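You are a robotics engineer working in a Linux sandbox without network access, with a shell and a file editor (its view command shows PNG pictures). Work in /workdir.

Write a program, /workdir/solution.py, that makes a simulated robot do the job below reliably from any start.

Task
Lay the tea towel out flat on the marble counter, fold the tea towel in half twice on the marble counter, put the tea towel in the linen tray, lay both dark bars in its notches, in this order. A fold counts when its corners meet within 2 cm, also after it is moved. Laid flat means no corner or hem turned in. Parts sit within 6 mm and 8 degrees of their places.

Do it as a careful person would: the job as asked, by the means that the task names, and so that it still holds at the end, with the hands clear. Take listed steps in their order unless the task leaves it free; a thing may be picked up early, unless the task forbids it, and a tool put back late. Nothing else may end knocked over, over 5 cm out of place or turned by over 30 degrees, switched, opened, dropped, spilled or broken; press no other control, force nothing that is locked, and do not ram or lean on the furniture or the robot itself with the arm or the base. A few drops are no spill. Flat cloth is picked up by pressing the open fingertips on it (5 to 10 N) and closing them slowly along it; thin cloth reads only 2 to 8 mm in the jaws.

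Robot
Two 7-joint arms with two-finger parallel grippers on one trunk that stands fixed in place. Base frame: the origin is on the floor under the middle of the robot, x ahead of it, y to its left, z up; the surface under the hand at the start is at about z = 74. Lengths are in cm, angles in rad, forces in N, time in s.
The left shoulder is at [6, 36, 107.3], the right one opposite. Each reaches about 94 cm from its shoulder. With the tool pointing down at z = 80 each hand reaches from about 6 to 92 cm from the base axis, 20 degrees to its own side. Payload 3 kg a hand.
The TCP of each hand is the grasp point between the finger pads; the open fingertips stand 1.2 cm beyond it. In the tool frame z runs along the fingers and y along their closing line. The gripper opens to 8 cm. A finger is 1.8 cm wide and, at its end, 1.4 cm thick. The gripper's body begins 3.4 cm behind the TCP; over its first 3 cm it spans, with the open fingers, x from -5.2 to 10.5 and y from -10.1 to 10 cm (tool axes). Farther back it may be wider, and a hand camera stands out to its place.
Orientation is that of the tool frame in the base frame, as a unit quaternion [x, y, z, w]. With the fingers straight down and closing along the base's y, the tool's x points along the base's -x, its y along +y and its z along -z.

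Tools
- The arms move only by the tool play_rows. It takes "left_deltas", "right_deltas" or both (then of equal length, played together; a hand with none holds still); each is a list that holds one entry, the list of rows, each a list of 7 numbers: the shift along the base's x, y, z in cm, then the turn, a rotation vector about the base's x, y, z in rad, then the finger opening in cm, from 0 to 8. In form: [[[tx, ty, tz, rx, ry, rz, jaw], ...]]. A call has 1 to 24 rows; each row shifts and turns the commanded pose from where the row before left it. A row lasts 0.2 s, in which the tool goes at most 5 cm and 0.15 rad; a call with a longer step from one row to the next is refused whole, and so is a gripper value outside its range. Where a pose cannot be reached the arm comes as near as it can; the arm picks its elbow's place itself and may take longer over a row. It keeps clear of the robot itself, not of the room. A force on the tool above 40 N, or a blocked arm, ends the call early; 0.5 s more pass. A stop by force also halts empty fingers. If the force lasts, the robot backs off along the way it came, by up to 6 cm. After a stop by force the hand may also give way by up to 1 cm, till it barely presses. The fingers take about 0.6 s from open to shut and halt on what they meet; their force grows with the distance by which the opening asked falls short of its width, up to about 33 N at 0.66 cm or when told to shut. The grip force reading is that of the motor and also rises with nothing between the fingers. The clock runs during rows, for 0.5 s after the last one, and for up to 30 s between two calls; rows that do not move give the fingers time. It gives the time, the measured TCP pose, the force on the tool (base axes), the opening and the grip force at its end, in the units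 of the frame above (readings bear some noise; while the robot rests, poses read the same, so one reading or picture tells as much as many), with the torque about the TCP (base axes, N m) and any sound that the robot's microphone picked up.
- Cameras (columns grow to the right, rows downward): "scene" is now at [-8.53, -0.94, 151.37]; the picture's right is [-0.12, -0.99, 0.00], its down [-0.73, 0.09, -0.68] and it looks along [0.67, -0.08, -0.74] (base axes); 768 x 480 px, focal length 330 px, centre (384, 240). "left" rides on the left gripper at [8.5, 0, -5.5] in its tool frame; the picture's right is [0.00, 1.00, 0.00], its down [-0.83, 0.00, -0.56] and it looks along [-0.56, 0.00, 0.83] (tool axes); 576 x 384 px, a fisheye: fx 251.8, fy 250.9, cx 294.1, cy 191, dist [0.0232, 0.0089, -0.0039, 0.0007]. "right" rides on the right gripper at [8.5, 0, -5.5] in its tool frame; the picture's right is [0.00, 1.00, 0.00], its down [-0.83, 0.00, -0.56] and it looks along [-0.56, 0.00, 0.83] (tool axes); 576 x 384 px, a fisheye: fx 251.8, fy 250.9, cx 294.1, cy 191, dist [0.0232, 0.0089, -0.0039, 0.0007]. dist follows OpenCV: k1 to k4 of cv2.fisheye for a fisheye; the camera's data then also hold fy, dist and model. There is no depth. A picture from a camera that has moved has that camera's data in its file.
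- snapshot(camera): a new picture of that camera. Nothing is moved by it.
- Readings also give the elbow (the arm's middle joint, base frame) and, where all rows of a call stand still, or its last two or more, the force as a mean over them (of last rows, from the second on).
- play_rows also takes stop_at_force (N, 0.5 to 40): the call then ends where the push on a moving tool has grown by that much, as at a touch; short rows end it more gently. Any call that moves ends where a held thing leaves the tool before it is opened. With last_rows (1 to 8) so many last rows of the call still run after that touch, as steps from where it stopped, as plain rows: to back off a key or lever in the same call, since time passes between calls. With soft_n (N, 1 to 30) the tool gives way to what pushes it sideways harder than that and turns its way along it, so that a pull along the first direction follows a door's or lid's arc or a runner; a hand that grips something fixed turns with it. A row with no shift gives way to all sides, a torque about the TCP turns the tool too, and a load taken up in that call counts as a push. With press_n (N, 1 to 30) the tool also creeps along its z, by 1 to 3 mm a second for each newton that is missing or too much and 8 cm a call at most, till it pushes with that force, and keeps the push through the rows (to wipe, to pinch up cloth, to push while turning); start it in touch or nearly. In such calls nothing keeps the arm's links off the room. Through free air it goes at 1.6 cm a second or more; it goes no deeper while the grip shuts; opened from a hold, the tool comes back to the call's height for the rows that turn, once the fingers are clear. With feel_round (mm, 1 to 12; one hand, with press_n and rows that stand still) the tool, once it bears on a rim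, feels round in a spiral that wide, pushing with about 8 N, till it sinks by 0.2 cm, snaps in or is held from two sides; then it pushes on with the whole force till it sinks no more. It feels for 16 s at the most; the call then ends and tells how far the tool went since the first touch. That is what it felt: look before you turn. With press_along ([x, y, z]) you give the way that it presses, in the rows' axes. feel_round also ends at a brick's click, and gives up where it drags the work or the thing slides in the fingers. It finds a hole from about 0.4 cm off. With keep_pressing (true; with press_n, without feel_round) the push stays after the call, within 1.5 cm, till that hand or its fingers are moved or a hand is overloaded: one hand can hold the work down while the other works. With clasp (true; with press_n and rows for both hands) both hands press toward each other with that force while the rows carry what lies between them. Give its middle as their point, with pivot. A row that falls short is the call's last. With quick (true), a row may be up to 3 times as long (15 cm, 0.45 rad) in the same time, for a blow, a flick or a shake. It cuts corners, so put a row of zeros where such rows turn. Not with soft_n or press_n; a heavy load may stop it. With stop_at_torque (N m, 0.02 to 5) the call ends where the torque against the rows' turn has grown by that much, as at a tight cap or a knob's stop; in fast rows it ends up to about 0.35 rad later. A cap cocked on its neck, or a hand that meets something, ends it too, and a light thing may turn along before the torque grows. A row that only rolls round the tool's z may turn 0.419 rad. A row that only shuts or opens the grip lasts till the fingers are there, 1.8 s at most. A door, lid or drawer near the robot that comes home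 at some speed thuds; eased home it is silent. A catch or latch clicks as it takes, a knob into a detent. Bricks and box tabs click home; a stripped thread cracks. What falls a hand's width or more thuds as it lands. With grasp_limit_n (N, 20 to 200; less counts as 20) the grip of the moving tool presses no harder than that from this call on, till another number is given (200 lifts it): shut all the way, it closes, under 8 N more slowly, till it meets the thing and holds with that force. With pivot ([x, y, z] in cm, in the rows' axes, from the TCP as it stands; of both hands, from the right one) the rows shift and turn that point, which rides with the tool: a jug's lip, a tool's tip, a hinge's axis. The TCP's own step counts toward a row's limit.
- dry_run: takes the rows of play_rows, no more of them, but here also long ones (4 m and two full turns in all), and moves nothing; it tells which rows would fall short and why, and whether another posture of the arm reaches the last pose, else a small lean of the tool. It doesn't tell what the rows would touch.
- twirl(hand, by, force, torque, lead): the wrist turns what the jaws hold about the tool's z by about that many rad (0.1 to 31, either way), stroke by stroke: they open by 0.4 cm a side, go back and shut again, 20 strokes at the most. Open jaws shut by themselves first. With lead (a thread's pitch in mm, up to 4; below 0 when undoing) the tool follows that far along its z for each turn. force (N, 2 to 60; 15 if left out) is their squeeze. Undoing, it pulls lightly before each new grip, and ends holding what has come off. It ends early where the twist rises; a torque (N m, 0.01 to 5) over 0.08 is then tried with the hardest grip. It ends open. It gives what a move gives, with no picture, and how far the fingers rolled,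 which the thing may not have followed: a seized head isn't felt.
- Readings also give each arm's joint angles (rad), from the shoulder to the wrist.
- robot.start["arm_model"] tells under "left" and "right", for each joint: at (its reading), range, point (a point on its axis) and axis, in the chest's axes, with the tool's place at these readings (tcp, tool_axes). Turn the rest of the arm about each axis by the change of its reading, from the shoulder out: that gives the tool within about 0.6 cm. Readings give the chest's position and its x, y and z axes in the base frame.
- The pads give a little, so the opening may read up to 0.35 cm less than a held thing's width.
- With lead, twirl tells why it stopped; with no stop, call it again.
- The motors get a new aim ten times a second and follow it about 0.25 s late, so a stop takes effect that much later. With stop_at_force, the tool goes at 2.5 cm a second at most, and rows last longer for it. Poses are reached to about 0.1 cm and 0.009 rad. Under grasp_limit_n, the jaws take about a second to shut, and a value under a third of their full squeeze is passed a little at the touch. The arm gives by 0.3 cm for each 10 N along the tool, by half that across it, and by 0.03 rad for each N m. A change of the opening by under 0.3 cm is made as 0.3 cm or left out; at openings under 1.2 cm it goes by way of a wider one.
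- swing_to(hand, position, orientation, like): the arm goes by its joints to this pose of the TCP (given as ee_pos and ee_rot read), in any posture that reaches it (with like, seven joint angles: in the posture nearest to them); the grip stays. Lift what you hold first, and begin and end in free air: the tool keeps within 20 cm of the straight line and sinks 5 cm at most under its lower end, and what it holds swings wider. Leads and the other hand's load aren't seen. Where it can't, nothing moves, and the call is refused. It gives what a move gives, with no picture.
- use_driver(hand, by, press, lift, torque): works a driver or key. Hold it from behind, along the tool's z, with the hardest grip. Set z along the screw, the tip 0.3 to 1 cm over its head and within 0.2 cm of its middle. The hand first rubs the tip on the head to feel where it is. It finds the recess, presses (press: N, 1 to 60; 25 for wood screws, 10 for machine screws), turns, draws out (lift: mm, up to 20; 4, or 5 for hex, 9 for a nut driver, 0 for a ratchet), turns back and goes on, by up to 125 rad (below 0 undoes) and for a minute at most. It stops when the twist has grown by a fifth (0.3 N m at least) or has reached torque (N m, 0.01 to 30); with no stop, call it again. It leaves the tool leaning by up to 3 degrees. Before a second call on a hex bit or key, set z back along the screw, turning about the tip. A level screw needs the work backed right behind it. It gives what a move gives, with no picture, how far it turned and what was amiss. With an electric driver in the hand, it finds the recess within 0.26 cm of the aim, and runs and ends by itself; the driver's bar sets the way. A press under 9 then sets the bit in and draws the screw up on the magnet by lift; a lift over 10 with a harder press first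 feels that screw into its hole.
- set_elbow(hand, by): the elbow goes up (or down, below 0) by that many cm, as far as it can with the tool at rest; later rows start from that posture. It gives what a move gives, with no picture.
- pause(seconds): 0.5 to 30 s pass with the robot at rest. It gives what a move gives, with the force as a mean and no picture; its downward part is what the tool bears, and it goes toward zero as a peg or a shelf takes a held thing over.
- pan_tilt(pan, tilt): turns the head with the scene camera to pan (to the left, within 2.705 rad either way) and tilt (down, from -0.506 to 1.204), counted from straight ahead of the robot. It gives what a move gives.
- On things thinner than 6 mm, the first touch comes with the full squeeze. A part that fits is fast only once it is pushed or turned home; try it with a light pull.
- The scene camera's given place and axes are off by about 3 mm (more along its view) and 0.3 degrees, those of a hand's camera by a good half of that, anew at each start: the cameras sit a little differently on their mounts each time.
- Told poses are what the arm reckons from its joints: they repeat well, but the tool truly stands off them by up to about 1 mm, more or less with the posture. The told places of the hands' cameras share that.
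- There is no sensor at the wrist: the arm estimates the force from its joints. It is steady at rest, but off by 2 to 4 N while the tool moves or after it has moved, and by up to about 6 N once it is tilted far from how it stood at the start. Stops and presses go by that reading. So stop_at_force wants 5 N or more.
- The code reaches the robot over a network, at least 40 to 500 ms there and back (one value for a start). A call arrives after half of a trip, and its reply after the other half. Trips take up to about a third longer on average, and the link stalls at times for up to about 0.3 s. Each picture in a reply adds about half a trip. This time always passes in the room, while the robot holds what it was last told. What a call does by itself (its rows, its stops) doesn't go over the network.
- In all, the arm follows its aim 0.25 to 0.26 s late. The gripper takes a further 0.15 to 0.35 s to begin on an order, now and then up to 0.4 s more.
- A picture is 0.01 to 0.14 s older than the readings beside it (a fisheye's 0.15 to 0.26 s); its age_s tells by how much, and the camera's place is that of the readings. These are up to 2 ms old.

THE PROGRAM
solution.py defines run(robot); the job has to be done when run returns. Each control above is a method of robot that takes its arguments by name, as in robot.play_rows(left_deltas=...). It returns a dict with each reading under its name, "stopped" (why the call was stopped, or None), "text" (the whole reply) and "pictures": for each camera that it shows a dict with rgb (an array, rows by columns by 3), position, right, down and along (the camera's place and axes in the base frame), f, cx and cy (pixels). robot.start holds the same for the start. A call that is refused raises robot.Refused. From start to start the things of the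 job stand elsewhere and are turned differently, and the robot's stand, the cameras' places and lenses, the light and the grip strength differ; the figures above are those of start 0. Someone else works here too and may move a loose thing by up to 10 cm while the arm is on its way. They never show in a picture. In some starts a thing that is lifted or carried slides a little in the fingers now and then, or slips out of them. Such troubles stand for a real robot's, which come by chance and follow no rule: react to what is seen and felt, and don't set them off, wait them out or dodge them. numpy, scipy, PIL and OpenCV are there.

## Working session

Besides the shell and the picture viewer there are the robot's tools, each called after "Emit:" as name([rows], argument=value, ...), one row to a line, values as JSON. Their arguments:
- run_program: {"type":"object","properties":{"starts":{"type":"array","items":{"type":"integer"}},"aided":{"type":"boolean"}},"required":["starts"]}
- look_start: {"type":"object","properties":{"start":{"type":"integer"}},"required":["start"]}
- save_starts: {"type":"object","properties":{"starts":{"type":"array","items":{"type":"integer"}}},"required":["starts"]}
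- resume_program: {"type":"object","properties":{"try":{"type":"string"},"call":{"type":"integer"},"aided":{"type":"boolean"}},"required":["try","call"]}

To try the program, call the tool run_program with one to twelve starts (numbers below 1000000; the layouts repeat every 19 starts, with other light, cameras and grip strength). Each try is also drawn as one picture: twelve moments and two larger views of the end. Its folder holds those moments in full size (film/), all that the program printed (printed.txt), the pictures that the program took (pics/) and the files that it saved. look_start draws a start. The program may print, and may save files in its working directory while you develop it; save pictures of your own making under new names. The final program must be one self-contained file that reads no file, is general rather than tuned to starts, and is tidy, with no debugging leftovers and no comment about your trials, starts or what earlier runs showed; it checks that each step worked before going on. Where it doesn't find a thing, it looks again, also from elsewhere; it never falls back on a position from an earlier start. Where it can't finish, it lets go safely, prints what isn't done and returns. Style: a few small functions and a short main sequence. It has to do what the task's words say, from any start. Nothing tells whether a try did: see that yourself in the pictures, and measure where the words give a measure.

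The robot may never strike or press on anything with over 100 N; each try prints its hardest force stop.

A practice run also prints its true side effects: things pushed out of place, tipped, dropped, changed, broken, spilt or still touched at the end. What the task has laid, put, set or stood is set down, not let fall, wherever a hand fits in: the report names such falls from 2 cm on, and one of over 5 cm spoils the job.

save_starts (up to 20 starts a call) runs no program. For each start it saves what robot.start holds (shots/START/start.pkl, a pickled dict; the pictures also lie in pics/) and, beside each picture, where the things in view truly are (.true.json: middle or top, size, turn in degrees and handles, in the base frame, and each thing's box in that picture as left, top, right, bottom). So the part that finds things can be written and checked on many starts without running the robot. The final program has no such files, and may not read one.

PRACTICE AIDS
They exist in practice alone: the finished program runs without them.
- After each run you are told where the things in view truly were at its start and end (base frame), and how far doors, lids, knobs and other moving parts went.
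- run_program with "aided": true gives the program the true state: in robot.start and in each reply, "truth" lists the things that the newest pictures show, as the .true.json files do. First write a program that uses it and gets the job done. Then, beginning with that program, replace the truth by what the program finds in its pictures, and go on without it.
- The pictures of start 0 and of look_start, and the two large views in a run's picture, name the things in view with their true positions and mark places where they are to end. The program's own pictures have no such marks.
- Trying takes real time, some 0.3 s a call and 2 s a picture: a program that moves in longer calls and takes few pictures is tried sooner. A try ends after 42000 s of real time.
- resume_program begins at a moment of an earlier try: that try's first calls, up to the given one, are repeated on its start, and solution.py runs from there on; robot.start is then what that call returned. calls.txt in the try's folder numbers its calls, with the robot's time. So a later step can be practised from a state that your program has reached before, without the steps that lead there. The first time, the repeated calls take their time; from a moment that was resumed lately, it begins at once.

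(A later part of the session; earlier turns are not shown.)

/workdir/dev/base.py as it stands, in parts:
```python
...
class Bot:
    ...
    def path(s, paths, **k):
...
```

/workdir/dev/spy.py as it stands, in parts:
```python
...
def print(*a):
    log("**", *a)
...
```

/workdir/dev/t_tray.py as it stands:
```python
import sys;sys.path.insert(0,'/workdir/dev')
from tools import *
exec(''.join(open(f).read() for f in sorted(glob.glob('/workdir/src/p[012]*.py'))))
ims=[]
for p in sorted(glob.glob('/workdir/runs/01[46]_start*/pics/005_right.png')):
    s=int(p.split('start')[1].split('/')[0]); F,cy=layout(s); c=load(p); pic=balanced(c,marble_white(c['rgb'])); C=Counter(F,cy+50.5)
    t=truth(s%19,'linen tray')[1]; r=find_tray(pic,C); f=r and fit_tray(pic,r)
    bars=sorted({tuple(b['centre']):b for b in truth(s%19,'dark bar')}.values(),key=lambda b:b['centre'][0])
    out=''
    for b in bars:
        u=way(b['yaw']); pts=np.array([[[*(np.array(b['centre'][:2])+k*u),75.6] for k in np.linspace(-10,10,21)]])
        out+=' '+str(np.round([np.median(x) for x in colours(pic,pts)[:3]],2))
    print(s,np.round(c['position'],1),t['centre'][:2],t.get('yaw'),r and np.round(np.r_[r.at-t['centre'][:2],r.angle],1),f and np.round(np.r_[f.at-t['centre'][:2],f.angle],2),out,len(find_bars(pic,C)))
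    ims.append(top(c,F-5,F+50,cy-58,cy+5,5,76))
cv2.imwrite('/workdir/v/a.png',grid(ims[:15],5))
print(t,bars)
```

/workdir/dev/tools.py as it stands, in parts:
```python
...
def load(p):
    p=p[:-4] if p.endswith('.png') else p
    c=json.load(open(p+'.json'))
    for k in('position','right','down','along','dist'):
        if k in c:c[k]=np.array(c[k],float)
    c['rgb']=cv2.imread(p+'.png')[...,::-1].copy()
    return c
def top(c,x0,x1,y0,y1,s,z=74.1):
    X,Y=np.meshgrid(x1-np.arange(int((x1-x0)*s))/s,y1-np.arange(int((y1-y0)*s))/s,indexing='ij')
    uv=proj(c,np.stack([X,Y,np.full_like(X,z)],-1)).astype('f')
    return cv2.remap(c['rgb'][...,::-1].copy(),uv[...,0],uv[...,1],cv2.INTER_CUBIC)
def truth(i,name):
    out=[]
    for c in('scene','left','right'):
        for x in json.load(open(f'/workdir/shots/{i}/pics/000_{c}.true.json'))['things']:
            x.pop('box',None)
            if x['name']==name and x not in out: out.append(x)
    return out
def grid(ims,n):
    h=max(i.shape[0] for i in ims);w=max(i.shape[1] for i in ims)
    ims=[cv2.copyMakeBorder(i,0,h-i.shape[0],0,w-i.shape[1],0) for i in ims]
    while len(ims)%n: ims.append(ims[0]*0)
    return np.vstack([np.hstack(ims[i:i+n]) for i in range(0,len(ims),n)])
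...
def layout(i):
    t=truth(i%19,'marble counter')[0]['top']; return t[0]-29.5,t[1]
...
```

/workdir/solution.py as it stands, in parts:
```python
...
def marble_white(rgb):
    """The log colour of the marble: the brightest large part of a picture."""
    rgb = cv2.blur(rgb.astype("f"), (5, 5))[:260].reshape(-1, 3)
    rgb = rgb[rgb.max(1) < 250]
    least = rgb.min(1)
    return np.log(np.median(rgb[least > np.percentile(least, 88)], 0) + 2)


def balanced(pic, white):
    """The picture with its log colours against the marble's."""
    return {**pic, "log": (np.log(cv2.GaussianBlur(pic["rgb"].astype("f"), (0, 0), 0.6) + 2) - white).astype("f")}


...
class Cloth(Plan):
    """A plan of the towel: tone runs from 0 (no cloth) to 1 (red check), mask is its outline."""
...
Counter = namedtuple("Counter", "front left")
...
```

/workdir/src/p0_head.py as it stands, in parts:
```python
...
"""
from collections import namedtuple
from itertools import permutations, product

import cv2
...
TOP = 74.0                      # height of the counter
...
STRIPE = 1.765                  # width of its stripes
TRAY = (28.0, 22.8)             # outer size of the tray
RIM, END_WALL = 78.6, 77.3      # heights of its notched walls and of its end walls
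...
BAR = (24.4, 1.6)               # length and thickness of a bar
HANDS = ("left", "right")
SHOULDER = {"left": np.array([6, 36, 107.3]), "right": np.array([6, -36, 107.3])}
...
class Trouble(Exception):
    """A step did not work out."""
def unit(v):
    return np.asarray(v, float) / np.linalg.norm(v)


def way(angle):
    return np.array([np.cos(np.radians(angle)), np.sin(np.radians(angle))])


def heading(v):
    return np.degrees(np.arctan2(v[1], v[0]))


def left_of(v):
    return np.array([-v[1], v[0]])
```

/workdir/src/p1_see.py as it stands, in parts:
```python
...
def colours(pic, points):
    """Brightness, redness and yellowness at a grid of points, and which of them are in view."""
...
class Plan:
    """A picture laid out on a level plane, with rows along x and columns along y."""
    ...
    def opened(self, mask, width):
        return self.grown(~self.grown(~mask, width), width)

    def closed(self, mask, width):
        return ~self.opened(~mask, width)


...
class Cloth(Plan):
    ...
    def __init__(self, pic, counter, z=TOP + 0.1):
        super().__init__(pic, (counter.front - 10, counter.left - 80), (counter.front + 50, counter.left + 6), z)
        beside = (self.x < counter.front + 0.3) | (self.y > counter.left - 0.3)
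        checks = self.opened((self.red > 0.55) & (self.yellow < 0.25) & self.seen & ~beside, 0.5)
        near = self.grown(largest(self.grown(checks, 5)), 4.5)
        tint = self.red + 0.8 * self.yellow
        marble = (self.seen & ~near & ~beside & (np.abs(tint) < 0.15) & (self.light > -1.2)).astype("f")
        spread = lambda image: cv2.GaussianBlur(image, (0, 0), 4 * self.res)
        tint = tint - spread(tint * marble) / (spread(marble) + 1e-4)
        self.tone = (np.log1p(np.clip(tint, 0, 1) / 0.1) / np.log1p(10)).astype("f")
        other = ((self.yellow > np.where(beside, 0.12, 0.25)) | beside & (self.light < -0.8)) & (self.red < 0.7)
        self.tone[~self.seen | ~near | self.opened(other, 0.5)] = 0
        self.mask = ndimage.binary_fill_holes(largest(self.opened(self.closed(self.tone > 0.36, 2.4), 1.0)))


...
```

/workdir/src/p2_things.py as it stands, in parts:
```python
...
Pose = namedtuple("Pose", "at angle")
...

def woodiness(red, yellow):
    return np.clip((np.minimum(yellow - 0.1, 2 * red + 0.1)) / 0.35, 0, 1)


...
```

```bash
cd /workdir; python - <<'E'
import sys;sys.path.insert(0,'dev')
from tools import *
for s in range(19):
    F,cy=layout(s); bars=sorted({tuple(b['centre']):b for b in truth(s,'dark bar')}.values(),key=lambda b:b['centre'][0])
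    print(s,[(round(b['centre'][0]-F,1),round(b['centre'][1]-cy,1),b['yaw']%180-90) for b in bars], 'gap',round(F+14-bars[-1]['centre'][0]-.8,1) if bars else None)
E
cat runs/039_start10/printed.txt runs/038_start10/printed.txt; tail -12 runs/039_start10/log.txt | cut -c1-200; tail -9 runs/040_start10/log.txt | cut -c1-200; grep -n -A1 second runs/038_start10/log.txt | cut -c1-200
```

```text
0 [(6.0, -33.7, -3.0), (11.0, -37.5, -2.0)] gap 2.2
1 [(5.7, -31.4, 2.0), (10.4, -36.5, -1.0)] gap 2.8
2 [(5.2, -28.2, -5.0), (10.0, -33.3, -1.0)] gap 3.2
3 [(3.1, -34.6, -2.0), (8.9, -36.6, 11.0)] gap 4.3
4 [(5.7, -38.7, 0.0), (10.8, -37.4, 2.0)] gap 2.4
5 [(4.8, -37.6, 0.0), (9.9, -41.1, 4.0)] gap 3.3
6 [(3.9, -35.2, 3.0), (9.2, -37.8, -5.0)] gap 4.0
7 [(3.9, -36.7, -10.0), (9.7, -37.5, 0.0)] gap 3.5
8 [(3.6, -36.4, -4.0), (9.6, -34.5, -1.0)] gap 3.6
9 [(3.7, -30.6, -2.0), (9.9, -45.2, -6.0)] gap 3.3
10 [(2.5, -32.1, -3.0), (9.9, -26.4, -8.0)] gap 3.3
11 [(4.0, -24.0, -8.0), (9.2, -36.7, 0.0)] gap 4.0
12 [(4.4, -38.4, -3.0), (10.7, -38.2, -5.0)] gap 2.5
13 [(5.0, -31.2, 0.0), (9.6, -38.9, -1.0)] gap 3.6
14 [(5.1, -32.4, -3.0), (9.1, -36.7, 0.0)] gap 4.1
15 [(5.0, -25.7, -6.0), (10.8, -38.0, -1.0)] gap 2.4
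16 [(2.9, -37.7, -4.0), (8.8, -29.9, -8.0)] gap 4.4
17 [(4.5, -36.8, -5.0), (10.4, -37.0, 2.0)] gap 2.8
18 [(4.2, -38.7, -6.0), (10.1, -29.6, 3.0)] gap 3.1
slid [[1.1, -0.4, -4.1], [0.9, -1.0, -3.1], [0.0, 0.0, 0.0], [1.7, -0.1, -3.8]] [41.1  5.3 74.6] 76.7
clamped [[3.8, 0.0, -1.9], [-0.1, -1.0, -1.4], [0.0, 0.0, 0.0], [3.9, 0.8, -2.0]] [41.3  5.2 76.3] 76.7
0.53 0.5 [[-0.2, 0.3, -1.4], [-1.6, -0.7, 2.2], [-0.4, 0.2, 2.6], [-0.2, 1.1, -1.6]]
down [[0.2, 0.1, -4.0], [-0.3, -1.5, -0.4], [0.0, 0.0, 0.0], [-0.3, 0.8, -4.3]] [ 64.5 -43.7  80.2] 80.2
up3 [[-0.7, -1.0, -1.8], [0.1, -1.1, -1.0], [0.0, 0.0, 0.0], [1.4, 2.5, -1.8]] [ 61.6 -46.5  76.7] 76.9
0.22 0.36
hang [[0.7, 45.4, 0.0], [-0.7, 1.0, -0.1], [0.0, 0.0, 0.0], [1.3, 44.9, -0.1]] [43.4 -9.2 76.2] 93.7
fold1 [[-0.6, 46.0, -0.2], [-0.8, 1.3, 1.2], [0.0, 0.0, 0.0], [0.3, 45.5, -0.2]] [51.1 -9.4 74.3] 75.6
0.46 0.46
fold2 [[-1.4, 0.4, -1.0], [-1.2, -0.1, -0.8], [0.0, 0.0, 0.0], [-0.4, 0.0, -1.0]] [51.7 36.2 75.1] 76.8
slid [[-0.2, 0.5, -2.1], [-0.9, -0.1, -1.4], [0.0, 0.0, 0.0], [0.2, 0.0, -1.5]] [43.8 19.5 74.8] 76.7
clamped [[0.2, 0.1, -3.0], [-1.0, -0.3, -1.8], [0.0, 0.0, 0.0], [0.7, -0.2, -2.5]] [43.4 19.3 75.2] 76.7
hang [[0.9, -6.5, -4.3], [-0.4, -5.2, -2.2], [0.0, 0.0, 0.0], [2.9, -7.9, -5.4]] [51.8 16.2 94.4] 97.9
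0.6 0.55 [[-4.87  0.74 -5.84]
 [-6.07  2.04 -3.74]
 [-5.37  7.44 -1.44]
 [-2.97 -0.66 -6.94]]
down [[-3.0, 11.3, 0.0], [0.0, 8.6, 2.1], [0.0, 0.0, 0.0], [-8.2, 11.1, -0.3]] [ 81.8 -47.2  75.6] 79.7
up3 [[-4.5, 10.4, 0.9], [0.3, 0.1, 1.1], [0.0, 0.0, 0.0], [-9.6, 11.2, 0.4]] [ 83.3 -47.2  74.9] 79.9
      T [[69.0,-40.1,83.6],[68.4,-41.6,87.2],[68.7,-40.2,87.6],[68.5,-39.5,83.3]] 0.19 87.6
18 [0] carry>look right
      T [[69.1,-40.1,83.6],[68.4,-41.7,87.2],[68.7,-40.3,87.6],[68.5,-39.5,83.3]] 0.19 87.6
19 [208] carry>move R[65.0,-43.6,77.6] F[2,2,1] o0.5
      T [[64.7,-43.6,76.2],[64.2,-45.2,79.8],[64.5,-43.7,80.2],[64.2,-42.9,75.9]] 0.24 80.2
20 [0] carry>look right
      T [[64.8,-43.5,76.2],[64.2,-45.1,79.8],[64.5,-43.7,80.2],[64.2,-42.9,75.9]] 0.24 80.2
21 [209] carry>grip R[65.0,-43.6,77.5] F[2,1,-1] o4.99
      T [[63.1,-44.9,76.1],[63.4,-46.0,79.1],[64.9,-43.6,80.0],[62.5,-44.2,74.9]] 0.25 80.0
22 [214] carry>move R[65.5,-37.1,100.1] F[0,1,-1] o4.99
      T [[60.9,-47.5,74.9],[61.7,-47.6,75.7],[61.6,-46.5,76.7],[63.0,-44.0,74.9]] 0.25 76.9
23 [0] carry>look right
15 [212] carry>move R[81.5,-43.2,77.8] F[1,1,1] o0.53
      T [[81.1,-43.3,80.5],[81.2,-43.5,80.3],[81.7,-43.1,79.3],[81.4,-42.7,79.5]] 0.23 80.5
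16 [0] carry>look right
      T [[81.1,-43.4,80.5],[81.2,-43.5,80.3],[81.8,-43.1,79.3],[81.4,-42.7,79.5]] 0.23 80.5
17 [213] carry>grip R[81.4,-43.2,77.8] F[1,1,-1] o4.97
      T [[82.4,-44.1,79.4],[82.6,-45.0,79.8],[83.3,-44.7,79.1],[82.9,-43.9,78.6]] 0.24 79.8
18 [216] carry>move R[65.5,-37.1,99.9] F[1,1,0] o4.97
      T [[85.1,-45.9,76.3],[85.4,-47.2,75.9],[85.5,-47.1,74.9],[84.5,-44.9,76.0]] 0.25 78.1
19 [0] carry>look right
22:13 [152] second>move L[59.3,-8.7,88.0] F[-1,1,0] o4.99 R[53.2,-27.8,104.0] F[2,0,0] o6.05
23:14 [154] second>sweep>move L[59.2,-8.3,76.2] F[-1,0,1] o4.99
24:15 [156] second>sweep L[59.2,-6.8,75.4] F[0,-2,9] o1.32
25-      T [[50.4,36.1,74.1],[50.7,-8.5,75.6],[52.1,-9.7,74.1],[51.3,35.7,74.1]] 0.49 75.7
26:16 [159] second>sweep>grip L[59.2,-6.6,75.4] F[-1,0,10] o0.46
27-      T [[50.4,36.1,74.1],[51.0,-8.8,75.3],[52.4,-9.8,74.1],[51.3,35.7,74.1]] 0.49 75.7
28:17 [162] second><lambda>>move L[59.2,13.4,90.4] F[-1,0,-1] o0.46
29-      T [[50.4,36.1,74.1],[52.3,9.2,88.5],[55.7,8.9,87.1],[51.3,35.7,74.1]] 0.31 90.8
30:18 [164] second><lambda>>move L[59.4,29.0,81.0] F[-1,-1,0] o0.46
31-      T [[50.4,36.1,74.1],[52.1,25.1,80.3],[55.2,24.7,77.5],[51.3,35.7,74.1]] 0.27 82.4
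32:19 [165] second><lambda>>move L[59.3,33.1,76.5] F[-1,-2,0] o0.46
33-      T [[50.4,36.6,74.1],[52.0,30.8,78.3],[53.7,28.8,74.8],[51.3,36.2,74.1]] 0.26 79.7
34:20 [0] second>look left
35-      T [[50.4,36.6,74.1],[52.0,30.8,78.3],[53.8,28.8,74.8],[51.3,36.2,74.1]] 0.26 79.7
36:21 [167] second>grip L[59.3,33.2,76.6] F[-1,-2,0] o6.96
37-      T [[50.3,36.6,74.1],[50.5,36.1,74.3],[51.7,36.2,75.1],[51.3,36.2,74.1]] 0.26 76.8
38:22 [169] second><lambda>>move L[59.3,33.9,88.0] F[-1,0,-1] o6.96
39:23 [172] second>move L[53.2,40.2,104.0] F[-1,0,0] o6.96 R[47.4,12.0,96.0] F[1,1,1] o6.05
40:24 [0] second>look right
41-25 [175] slide>move R[57.8,25.4,76.2] F[2,2,1] o7.99
```

```bash
cd /workdir; mkdir -p old; cp -r src old/src_0840; python - <<'E'
import re
p='src/p0_head.py'; s=open(p).read()
s=s.replace("from collections import namedtuple\n","from collections import namedtuple\nfrom contextlib import suppress\n")
s=s.replace('''TRAY = (28.0, 22.8)''','''CLEAR = 0.10                    # the worst misfit of a corner that lies open
INSET = 1.7                     # a corner is pinched this far along its hem
SPAN = 41.2                     # between the hands when they hold a long hem taut
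OVERHANG = 4.0                  # of the folded towel's corner, to take it by its faces
TRAY = (28.0, 22.8)''')
s=s.replace('''HANDS = (''','''NEAREST = 38.0                  # the hands rise freely only this far from the trunk
HANDS = (''')
open(p,'w').write(s)

p='src/p1_see.py'; s=open(p).read()
s=s.replace("counter.left - 80), (counter","counter.left - 110), (counter")
s=s.rstrip()+'''


def outline(cloth, beyond=0.0):
    """The corners of the folded towel, from straight lines along its four sides where they lie past x = beyond."""
    if cloth.mask.sum() < 150 * cloth.res ** 2:
        raise Trouble("the towel does not show")
    hull = cv2.convexHull(cloth.points(cloth.mask).astype("f"))[:, 0]
    rim = np.vstack([np.linspace(a, b, int(np.linalg.norm(a - b) * 5) + 1) for a, b in zip(hull, np.roll(hull, -1, 0))])
    box, lines = cv2.boxPoints(cv2.minAreaRect(hull)), []
    for a, b in zip(box, np.roll(box, -1, 0)):
        along, across = ((rim - (a + b) / 2) @ v for v in (unit(b - a), left_of(unit(b - a))))
        side = rim[(np.abs(along) < np.linalg.norm(b - a) / 2 - 2) & (np.abs(across) < 3) & (rim[:, 0] > beyond)]
        if len(side) < 20:
            raise Trouble("the towel is out of shape")
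        u, v, x, y = cv2.fitLine(side.astype("f"), cv2.DIST_L1, 0, 0.01, 0.001).ravel()
        lines.append([-v, u, v * x - u * y])
    meets = np.cross(lines, np.roll(lines, 1, 0)).astype(float)
    return meets[:, :2] / meets[:, 2:]


def in_order(quad, ahead):
    """A quadrangle's near left, near right, far right and far left corner, as seen looking along ahead."""
    ways = np.array([way(heading(ahead) + turn) for turn in (135, -135, -45, 45)])
    return quad[np.argmax(ways @ np.array([unit(corner - quad.mean(0)) for corner in quad]).T, 1)]


def sides(quad):
    return np.linalg.norm(quad - np.roll(quad, -1, 0), axis=1)


'''
open(p,'w').write(s)

p='src/p2_things.py'; s=open(p).read()
s=s[:s.index('def woodiness')]+'''def ramp(value, zero, one):
    return np.clip((value - zero) / (one - zero), 0, 1)


def like_tray(light, red, yellow):
    return ramp(yellow, 0.1, 0.45) * ramp(red, -0.05, 0.12)


def like_bar(light, red, yellow):
    return ramp(red, 0.04, 0.16) * ramp(red, 0.6, 0.45) * ramp(yellow, 0.4, 0.28) * ramp(light, -0.2, -0.4)


def fit_box(pic, rough, size, heights, likeness):
    """The exact pose of an oblong thing, from its outline at the heights of its ends and sides, or None."""
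    along, out = np.meshgrid(np.linspace(-0.4, 0.4, 31), np.arange(-0.55, 0.6, 0.1))
    ends = [np.dstack([s * (size[0] / 2 + out), along * size[1], 0 * out + heights[0]]) for s in (-1, 1)]
    flanks = [np.dstack([along * size[0], s * (size[1] / 2 + out), 0 * out + heights[1]]) for s in (-1, 1)]
    spots, inside = np.vstack(ends + flanks), np.vstack([0.5 - 0.5 * np.tanh(out / 0.15)] * 4)

    def misfit(s):
        points = spots @ Rotation.from_euler("z", s[2], degrees=True).as_matrix().T + [s[0], s[1], 0]
        return np.abs(likeness(*colours(pic, points)[:3]) - inside).mean()

    steps = np.arange(-1.6, 1.7, 0.4)
    guess = min((np.r_[rough.at, rough.angle] + d for d in product(steps, steps, (-2, 0, 2))), key=misfit)
    best = minimize(misfit, guess, method="Nelder-Mead", options={"initial_simplex": guess + np.eye(4, 3) * (.3, .3, 1)})
    return Pose(best.x[:2], best.x[2]) if best.fun < 0.3 else None


def find_tray(pic, counter):
    """The rough pose of the tray, with its angle along the notched walls, or None."""
    plan = Plan(pic, (counter.front, counter.left - 115), (counter.front + 59, counter.left - 50), TOP + 3, res=3)
    wood = plan.opened(plan.closed((like_tray(plan.light, plan.red, plan.yellow) > 0.6) & plan.seen, 1.5), 0.5)
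    labels, count = ndimage.label(plan.closed(wood, 3))
    for k in range(count):
        at, size, angle = cv2.minAreaRect(plan.points(labels == k + 1).astype("f"))
        if abs(max(size) - TRAY[0]) < 4.5 and abs(min(size) - TRAY[1]) < 4.5:
            return Pose(np.array(at), (angle + 90 * (size[1] > size[0]) + 90) % 180 - 90)
    return None


def fit_tray(pic, rough):
    return fit_box(pic, rough, TRAY, (END_WALL, RIM), like_tray)


def fit_bar(pic, rough, z):
    return fit_box(pic, rough, BAR, (z + BAR[1] / 2, z), like_bar)


def find_bars(pic, counter, z):
    """The poses of the dark bars whose middles are at about the height z."""
    plan = Plan(pic, (counter.front - 4, counter.left - 125), (counter.front + 55, counter.left - 35), z, res=3)
    dark = like_bar(plan.light, plan.red, plan.yellow).astype("f") * plan.seen * (plan.x > counter.front + 0.2)
    offsets = np.moveaxis(np.mgrid[-14:14.01:1 / plan.res, -14:14.01:1 / plan.res], 0, -1)
    angles, scores = np.arange(0, 180, 3), []
    for angle in angles:
        p, q = np.abs(offsets @ way(angle)), np.abs(offsets @ way(angle + 90))
        core, flank = (p < BAR[0] / 2) & (q < 0.7), (p < BAR[0] / 2) & (q > 1.4) & (q < 2.2)
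        scores.append(cv2.filter2D(dark, -1, (core / core.sum() - 0.6 * flank / flank.sum()).astype("f")))
    score, bars = np.max(scores, 0), []
    while score.max() > 0.55:
        i, j = np.unravel_index(score.argmax(), score.shape)
        rough = Pose(np.array([plan.x[i, j], plan.y[i, j]]), angles[np.argmax([s[i, j] for s in scores])])
        p, q = [(np.dstack([plan.x, plan.y]) - rough.at) @ way(rough.angle + turn) for turn in (0, 90)]
        score[(np.abs(p) < 16) & (np.abs(q) < 1.7)] = 0
        bars.append(fit_bar(pic, rough, z))
    return [bar for bar in bars if bar]
'''
open(p,'w').write(s)
E
sed -i "s/len(find_bars(pic,C))/[np.round(np.r_[min((b.at-x['centre'][:2] for x in bars),key=np.linalg.norm),b.angle],1).tolist() for b in find_bars(pic,C,74.8)],[x['yaw']%180 for x in bars]/; s/,out,\[/,[/; s/np.round(c\['position'\],1),t\['centre'\]\[:2\],t.get('yaw'),//" dev/t_tray.py; time python dev/t_tray.py | head -15; for r in 011 012 013; do ls runs/${r}_start2/pics | wc -l; grep -c bar runs/${r}_start2/solution.py; done
```

```text
0 [ 0.  -0.7  0. ] [-0.75  0.18 -0.3 ] [[0.0, -0.0, 88.3], [-0.1, 0.0, 87.1]] [87.0, 88.0]
1 [ 0.2 -0.7  0. ] [-0.62  0.03 -0.36] [[0.2, -0.2, 89.0], [0.2, -0.1, 92.0]] [92.0, 89.0]
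11 [ 0.1 -1.3  0. ] [-0.79  0.22 -0.14] [[-0.1, -0.1, 82.3], [-0.1, -0.1, 90.4]] [82.0, 90.0]
13 [-0.4 -0.5  0. ] [-0.72  0.22 -0.28] [[-0.1, 0.1, 89.4], [-0.1, 0.1, 90.2]] [90.0, 89.0]
14 [-0.9 -0.3 -0.8] [-1.2   0.44 -0.07] [[-0.3, 0.4, 89.2], [-0.2, 0.3, 86.4]] [87.0, 90.0]
15 [-0.3 -0.5  0. ] [-0.77  0.29 -0.18] [[0.1, 0.1, 89.1], [0.0, 0.1, 84.3]] [84.0, 89.0]
2 [-0.6 -0.5  0. ] [-1.13  0.26 -0.34] [[-0.3, -0.0, 88.8], [-0.3, 0.2, 84.4]] [85.0, 89.0]
3 [-0.2 -0.7  0. ] [-0.62 -0.   -0.35] [[0.1, -0.1, 100.8], [0.1, -0.1, 88.4]] [88.0, 101.0]
4 [-0.2 -0.7  0. ] [-0.94  0.22 -0.13] [[0.0, 0.0, 92.3], [-0.0, 0.1, 89.6]] [90.0, 92.0]
7 [-0.  -0.8  0. ] [-0.61  0.12 -0.56] [[0.2, -0.0, 89.7], [0.1, 0.1, 80.1]] [80.0, 90.0]
8 [-0.4 -0.7  0. ] [-0.91  0.31 -0.43] [[-0.1, 0.1, 89.1], [-0.1, 0.2, 85.7]] [86.0, 89.0]
9 [-0.3 -0.8  0. ] [-0.84  0.12 -0.13] [[-0.1, 0.0, 84.1], [-0.1, -0.2, 87.7]] [88.0, 84.0]
0 [ 0.  -0.7  0. ] [-0.75  0.19 -0.25] [[-0.1, 0.0, 87.1], [0.0, -0.0, 88.3]] [87.0, 88.0]
1 [ 0.2 -0.7  0. ] [-0.65  0.03 -0.41] [[0.2, -0.2, 89.0], [0.1, -0.1, 92.0]] [92.0, 89.0]
10 [ 0.1 -0.3  0. ] [-0.48  0.35 -0.19] [[0.1, 0.1, 82.1], [0.1, 0.2, 87.4]] [87.0, 82.0]
22
0
22
0
18
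0
real	0m9.148s
user	0m9.163s
sys	0m0.092s
```

```bash
cd /workdir; grep -l "dark bar" runs/*/solution.py; cat > dev/t2.py <<'E'
import sys;sys.path.insert(0,'/workdir/dev')
from tools import *
exec(''.join(open(f).read() for f in sorted(glob.glob('/workdir/src/p[012]*.py'))))
d=os.path.dirname([f for f in sorted(glob.glob('/workdir/runs/0[01]*/solution.py')) if 'dark bar' in open(f).read()][-1]); print(d, open(d+'/printed.txt').read()[-1500:])
white=marble_white(load('/workdir/shots/2/pics/000_right.png')['rgb']); C=Counter(40.4,46.5); ims=[]
for p in sorted(glob.glob(d+'/pics/*right.png')):
    c=load(p)
    if c['position'][2]>104 and abs(c['position'][1]+42)<2 and c['along'][0]>.4:
        pic=balanced(c,white); r=find_tray(pic,C); print(p,c['position'],r,r and fit_tray(pic,r),find_bars(pic,C,78.1),find_bars(pic,C,74.8)); ims.append(top(c,45,90,-65,-20,10,78))
white=marble_white(load('/workdir/runs/016_start10/pics/005_right.png')['rgb']); C=Counter(45.4,51.5)
for p in sorted(glob.glob('/workdir/runs/03[3-9]*/pics/*.png')+glob.glob('/workdir/runs/040*/pics/*.png')):
    c=load(p)
    if '000_' not in p and c['position'][2]>98 and c['along'][0]>.45:
        pic=balanced(c,white); z=75.7 if c['position'][1]<-30 else 74.9; cl=Cloth(pic,C,z)
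        try: q=in_order(outline(cl),way(0))
        except Trouble as e: print(p,e); continue
        r=find_tray(pic,C); print(p[14:],np.round(c['position']),np.round(q,1).tolist(),sides(q).round(1),r and fit_tray(pic,r))
        m=q.mean(0); im=top(c,m[0]-22,m[0]+23,m[1]-22,m[1]+23,10,z); cv2.polylines(im,[np.int32([((m[1]+23-y)*10,(m[0]+23-x)*10) for x,y in q])],True,(0,255,0),1); ims.append(im)
cv2.imwrite('/workdir/v/a.png',grid(ims[:8],4))
E
python dev/t2.py
```

```text
runs/008_start2/solution.py
runs/014_start0/solution.py
runs/014_start1/solution.py
runs/014_start11/solution.py
runs/014_start13/solution.py
runs/014_start14/solution.py
runs/014_start15/solution.py
runs/014_start2/solution.py
runs/014_start3/solution.py
runs/014_start4/solution.py
runs/014_start7/solution.py
runs/014_start8/solution.py
runs/014_start9/solution.py
runs/015_start0/solution.py
runs/015_start1/solution.py
runs/015_start10/solution.py
runs/015_start15/solution.py
runs/015_start3/solution.py
runs/015_start5/solution.py
runs/015_start7/solution.py
runs/015_start8/solution.py
runs/016_start0/solution.py
runs/016_start1/solution.py
runs/016_start10/solution.py
runs/016_start13/solution.py
runs/016_start15/solution.py
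runs/016_start2/solution.py
runs/016_start3/solution.py
runs/016_start5/solution.py
runs/016_start7/solution.py
runs/016_start9/solution.py
runs/017_start10/solution.py
runs/018_start10/solution.py
runs/019_start10/solution.py
runs/020_start10/solution.py
runs/021_start10/solution.py
runs/022_start10/solution.py
runs/023_start10/solution.py
runs/024_start10/solution.py
runs/025_start10/solution.py
runs/026_start10/solution.py
runs/027_start10/solution.py
runs/028_start10/solution.py
runs/029_start10/solution.py
runs/030_start10/solution.py
runs/031_start10/solution.py
runs/032_start10/solution.py
runs/033_start10/solution.py
runs/034_start10/solution.py
runs/035_start10/solution.py
runs/036_start10/solution.py
runs/037_start10/solution.py
runs/038_start10/solution.py
runs/039_start10/solution.py
runs/040_start10/solution.py
runs/041_start10/solution.py
/workdir/runs/019_start10 held 0.46 0.41 [-0.21  1.84 -1.27] [-0.08 -0.33  0.28]
extra {'left': np.float64(2.049999999999997), 'right': np.float64(2.1600000000000037)}
down L [-3.4 -0.2  1.4] R [-5.1  2.6  3.3] far 67.5 68.9 top 77.4
open L [ 0.2 -0.8  1.5] R [-1.8  2.6  1. ] far 67.5 68.9 top 76.5
up L [ 0.2 -0.8  1.5] R [-1.8  2.6  1. ] far 67.5 68.9 top 76.5
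held 0.89 [[  7.67   3.15   0.48]
 [  7.87 -38.75  -0.52]
 [  9.57 -41.25  -1.32]
 [  7.27   3.65  -1.32]]
mid [[  7.6    3.54  -3.61]
 [  7.8  -21.16 -17.71]
 [  9.5  -23.66 -18.51]
 [  5.1    3.24  -4.11]]
down2 [[-2.5, 4.3, 4.1], [-1.9, 2.5, 1.0], [0.0, 0.0, 0.0], [-1.6, 8.6, 2.9]] [68.6 -8.2 74.1]
open2 [[-2.2, 1.8, 1.3], [-2.0, 2.5, 0.7], [0.0, 0.0, 0.0], [-1.0, 7.7, 3.6]] [68.6 -8.2 74.1]
up2 [[-1.9, 1.7, 1.0], [-2.0, 2.4, 0.6], [0.0, 0.0, 0.0], [-1.0, 3.9, 3.7]] [68.6 -8.2 74.1]

033_start10/pics/115_right.png [ 49.   0. 105.] [[64.5, 24.8], [54.2, 10.7], [68.3, -1.0], [80.7, 12.6]] [17.5 18.3 18.5 20.3] None
033_start10/pics/122_right.png [ 59. -37. 106.] [[63.0, -28.4], [59.2, -49.3], [89.6, -47.3], [86.3, -28.3]] [21.3 30.5 19.3 23.3] Pose(at=array([ 73.24883599, -36.97280391]), angle=np.float64(-0.14589530667540668))
034_start10/pics/117_right.png [ 49.   2. 105.] [[71.6, 14.5], [70.3, -4.1], [87.6, -2.0], [91.2, 21.5]] [18.6 17.4 23.8 20.8] None
034_start10/pics/124_right.png [ 59. -37. 106.] [[59.0, -30.1], [59.0, -47.6], [86.6, -45.2], [83.4, -27.5]] [17.5 27.7 18.  24.5] Pose(at=array([ 72.6238918 , -36.98743437]), angle=np.float64(0.1902964133942513))
035_start10/pics/117_right.png [ 50.   0. 105.] [[69.8, 12.1], [67.0, -3.6], [91.4, -4.3], [89.0, 8.9]] [15.9 24.4 13.4 19.4] None
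035_start10/pics/124_right.png [ 59. -37. 105.] [[62.0, -29.7], [59.6, -51.2], [89.8, -45.0], [85.5, -29.4]] [21.6 30.8 16.2 23.5] Pose(at=array([ 73.22811817, -37.02453127]), angle=np.float64(0.11455214080516253))
036_start10/pics/117_right.png [ 50.   2. 105.] [[73.2, 14.4], [57.0, -0.5], [74.3, -3.3], [73.2, 14.4]] [22.  17.5 17.7  0. ] None
036_start10/pics/124_right.png [ 59. -37. 106.] [[57.8, -30.8], [60.4, -50.8], [89.9, -45.4], [83.5, -27.9]] [20.2 30.  18.6 25.9] Pose(at=array([ 72.33793262, -36.89905138]), angle=np.float64(0.2569275940326381))
038_start10/pics/075_left.png [ 47.  18. 110.] [[42.3, 36.3], [42.6, -11.6], [81.5, -9.4], [81.5, 34.9]] [47.9 39.  44.3 39.1] None
038_start10/pics/106_right.png [ 39.  12. 102.] [[50.1, 36.6], [49.7, 13.9], [71.3, 13.9], [70.4, 38.3]] [22.7 21.7 24.4 20.4] None
038_start10/pics/130_right.png [ 57. -37. 105.] [[58.8, -31.0], [61.3, -49.4], [83.9, -49.3], [84.2, -29.2]] [18.6 22.7 20.2 25.5] Pose(at=array([ 73.16542336, -37.02762141]), angle=np.float64(-0.050238501592857414))
039_start10/pics/107_right.png [ 39.  12. 102.] [[50.1, 36.6], [49.7, 13.9], [71.1, 13.9], [70.8, 38.1]] [22.7 21.5 24.2 20.8] None
039_start10/pics/123_left.png [ 45.  40. 110.] [[68.2, -16.7], [69.7, -39.5], [82.9, -31.6], [78.8, -12.4]] [22.8 15.4 19.6 11.5] None
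039_start10/pics/134_right.png [ 57. -37. 106.] [[59.4, -29.1], [59.2, -49.5], [83.5, -49.4], [82.4, -29.5]] [20.5 24.3 19.9 23. ] Pose(at=array([ 73.2659309 , -36.94319674]), angle=np.float64(0.32750891690489403))
040_start10/pics/108_right.png [ 39.  12. 102.] [[50.1, 36.6], [49.7, 13.9], [71.0, 13.9], [71.0, 38.3]] [22.7 21.4 24.4 21. ] None
040_start10/pics/130_right.png [ 57. -37. 105.] [[61.0, -29.7], [59.3, -49.3], [85.5, -49.3], [86.2, -29.4]] [19.7 26.2 19.9 25.2] Pose(at=array([ 73.10552799, -36.77398394]), angle=np.float64(-0.05832264469285794))
```

View /workdir/v/a.png

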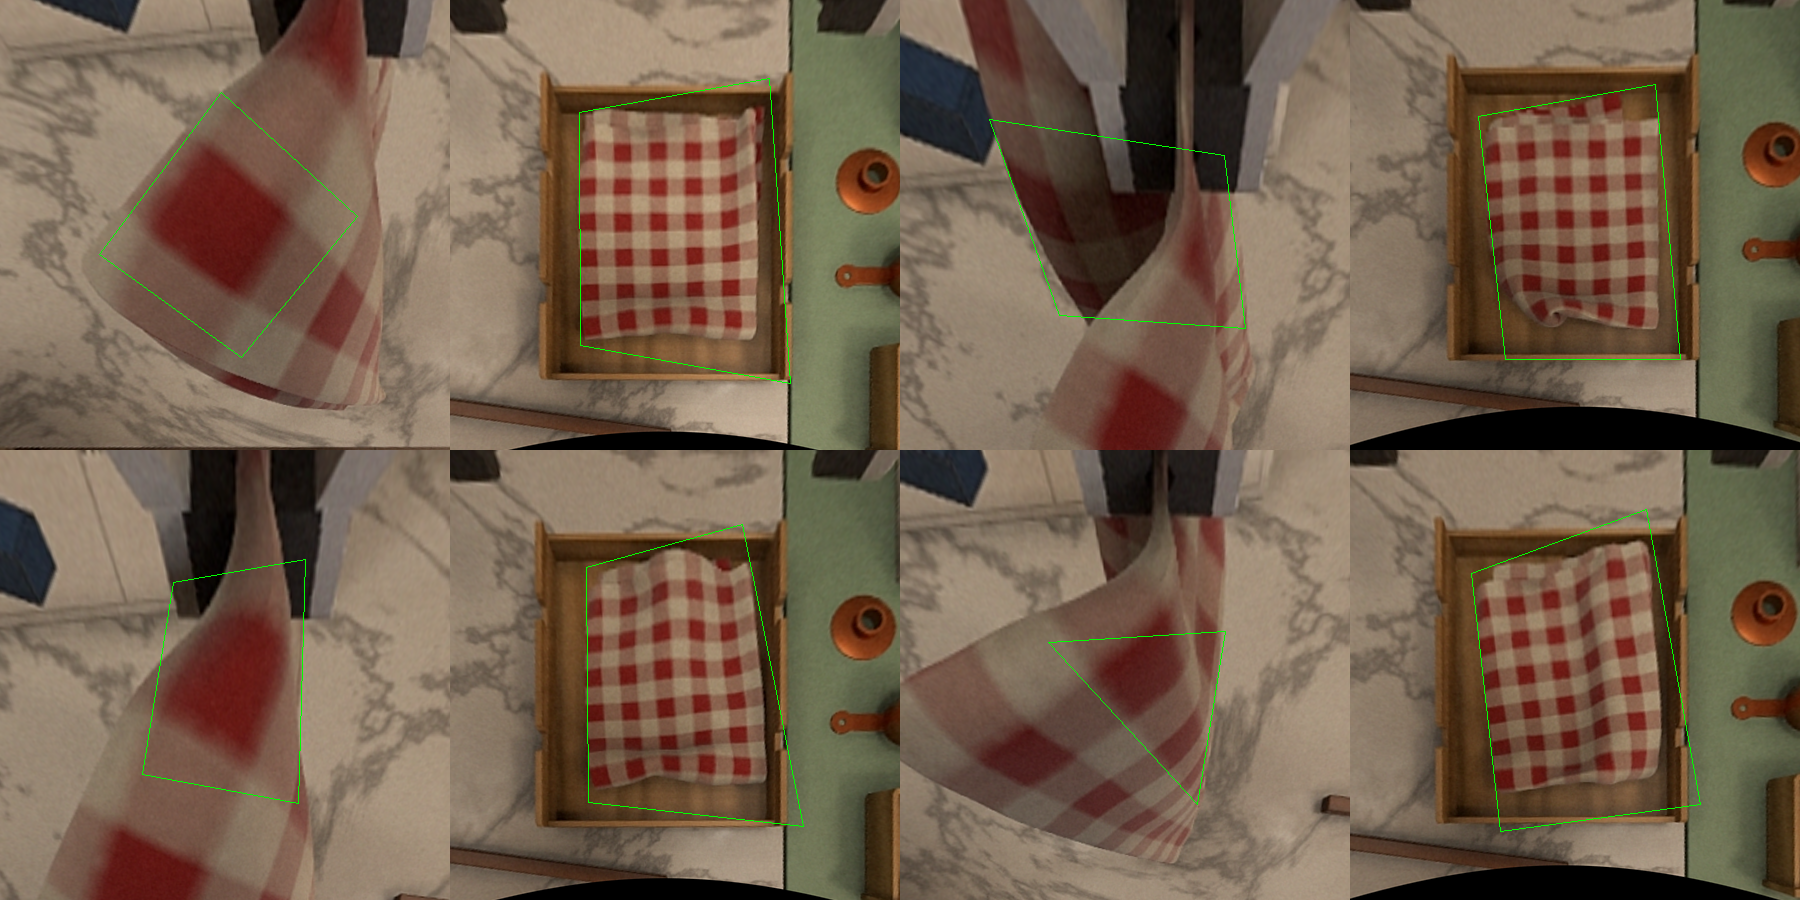

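```bash
cd /workdir; cat > dev/t3.py <<'E'
import sys;sys.path.insert(0,'/workdir/dev')
from tools import *
exec(''.join(open(f).read() for f in sorted(glob.glob('/workdir/src/p[012]*.py'))))
white=marble_white(load('/workdir/runs/016_start10/pics/005_right.png')['rgb']); C=Counter(45.4,51.5); rows=[]
for p,z,m in (('038_start10/pics/106_right',74.9,(60,25)),('038_start10/pics/075_left',74.1,(62,22)),('040_start10/pics/130_right',75.7,(73,-37)),('039_start10/pics/134_right',75.7,(73,-37))):
    c=load('/workdir/runs/'+p); cl=Cloth(balanced(c,white),C,z)
    i,j=np.int32((np.array(m)-22-cl.low)*5); cut=lambda a:cv2.resize(np.uint8(np.clip(a[max(i,0):i+220,j:j+220],0,1)[::-1,::-1]*255),(330,330))[...,None].repeat(3,2)
    rows+=[top(c,m[0]-22,m[0]+22,m[1]-22,m[1]+22,7.5,z),cut(cl.red),cut(cl.yellow+.2),cut(cl.tone),cut(cl.mask*1.)]
cv2.imwrite('/workdir/v/a.png',grid(rows,5))
white=marble_white(load('/workdir/shots/2/pics/000_right.png')['rgb']); C=Counter(40.4,46.5)
print(open('/workdir/runs/008_start2/printed.txt').read()[-900:])
for p in sorted(glob.glob('/workdir/runs/008_start2/pics/*right.png')):
    c=load(p)
    if c['position'][2]>104 and abs(c['position'][1]+42)<2 and c['along'][0]>.4:
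        pic=balanced(c,white); r=find_tray(pic,C); print(p,c['position'],r,r and fit_tray(pic,r),find_bars(pic,C,78.1),find_bars(pic,C,74.8))
E
python dev/t3.py
```

```text
Traceback (most recent call last):
  File "/workdir/dev/t3.py", line 8, in <module>
    rows+=[top(c,m[0]-22,m[0]+22,m[1]-22,m[1]+22,7.5,z),cut(cl.red),cut(cl.yellow+.2),cut(cl.tone),cut(cl.mask*1.)]
                                                        ~~~^^^^^^^^
  File "/workdir/dev/t3.py", line 7, in <lambda>
    i,j=np.int32((np.array(m)-22-cl.low)*5); cut=lambda a:cv2.resize(np.uint8(np.clip(a[max(i,0):i+220,j:j+220],0,1)[::-1,::-1]*255),(330,330))[...,None].repeat(3,2)
                                                          ~~~~~~~~~~^^^^^^^^^^^^^^^^^^^^^^^^^^^^^^^^^^^^^^^^^^^^^^^^^^^^^^^^^^^^^^^^^^^^^^^^^^^
cv2.error: OpenCV(4.12.0) /io/opencv/modules/imgproc/src/resize.cpp:4208: error: (-215:Assertion failed) !ssize.empty() in function 'resize'
```

View /workdir/v/a.png

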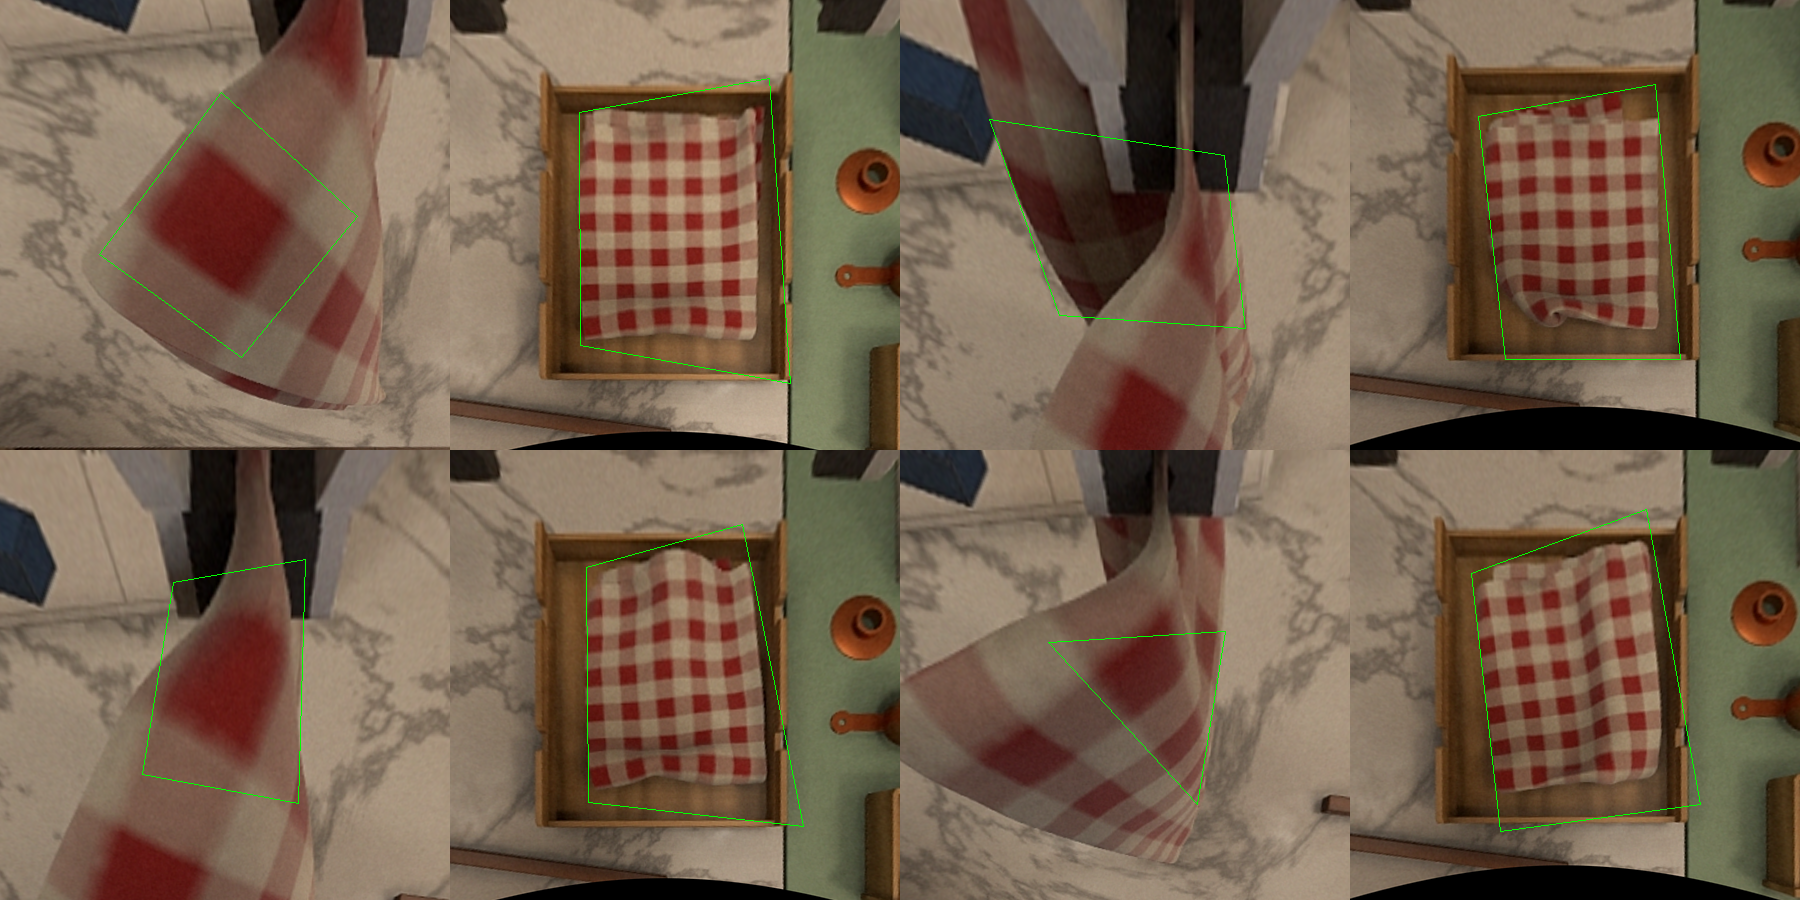

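```bash
cd /workdir; sed -i 's/a\[max(i,0):i+220,j:j+220\]/np.pad(a,60)[i+60:i+280,j+60:j+280]/' dev/t3.py; python dev/t3.py && ls -la v/a.png
```

```text
{'centre': [68.6, -34.5, 76.2], 'top_z': 79.4, 'own_corners': [[61.9, -45.3, 75.0], [73.4, -29.0, 75.2], [72.3, -29.1, 74.4], [62.2, -42.7, 74.9]]}
{'yaw': -90.0}
{'centre': [68.5, -42.0, 76.3], 'yaw': -90.0, 'tilt': 0}
{'centre': [45.6, -32.2, 74.8], 'yaw': -95.0, 'tilt': 0}
{'centre': [50.4, -37.3, 74.8], 'yaw': -91.0, 'tilt': 0}
{'centre': [68.3, -34.5, 76.2], 'top_z': 79.3, 'own_corners': [[61.9, -45.3, 75.1], [73.1, -29.5, 75.1], [72.2, -29.5, 74.3], [62.2, -42.7, 74.9]]}
{'yaw': -90.0}
{'centre': [68.1, -42.0, 76.3], 'yaw': -90.0, 'tilt': 0}
{'centre': [62.1, -41.9, 78.1], 'yaw': -90.0, 'tilt': 1}
{'centre': [73.8, -42.1, 78.8], 'yaw': -89.0, 'tilt': 4}

/workdir/runs/008_start2/pics/164_right.png [ 54.   -42.06 107.48] Pose(at=array([ 68.90000153, -42.16666412]), angle=0.0) Pose(at=array([ 67.88625673, -41.99515988]), angle=np.float64(-0.1051650164405076)) [Pose(at=array([ 50.48150855, -39.11425361]), angle=np.float64(88.75403118696747))] [Pose(at=array([ 50.12459825, -37.31179417]), angle=np.float64(88.80604758939855))]
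/workdir/runs/008_start2/pics/200_right.png [ 54.02 -42.01 107.48] Pose(at=array([ 68.2333374 , -41.83333206]), angle=0.0) Pose(at=array([ 67.48243876, -41.98313739]), angle=np.float64(-0.3613791075245454)) [Pose(at=array([ 74.45396701, -40.61385096]), angle=np.float64(84.97383331270392)), Pose(at=array([ 62.48381242, -41.65032799]), angle=np.float64(86.05304524660235))] [Pose(at=array([ 76.3730022 , -43.33925982]), angle=np.float64(87.84604703970479)), Pose(at=array([ 63.3693645 , -43.21192397]), angle=np.float64(85.39260563087961))]
-rw-r--r-- 1 agent agent 1927561 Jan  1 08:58 v/a.png
```

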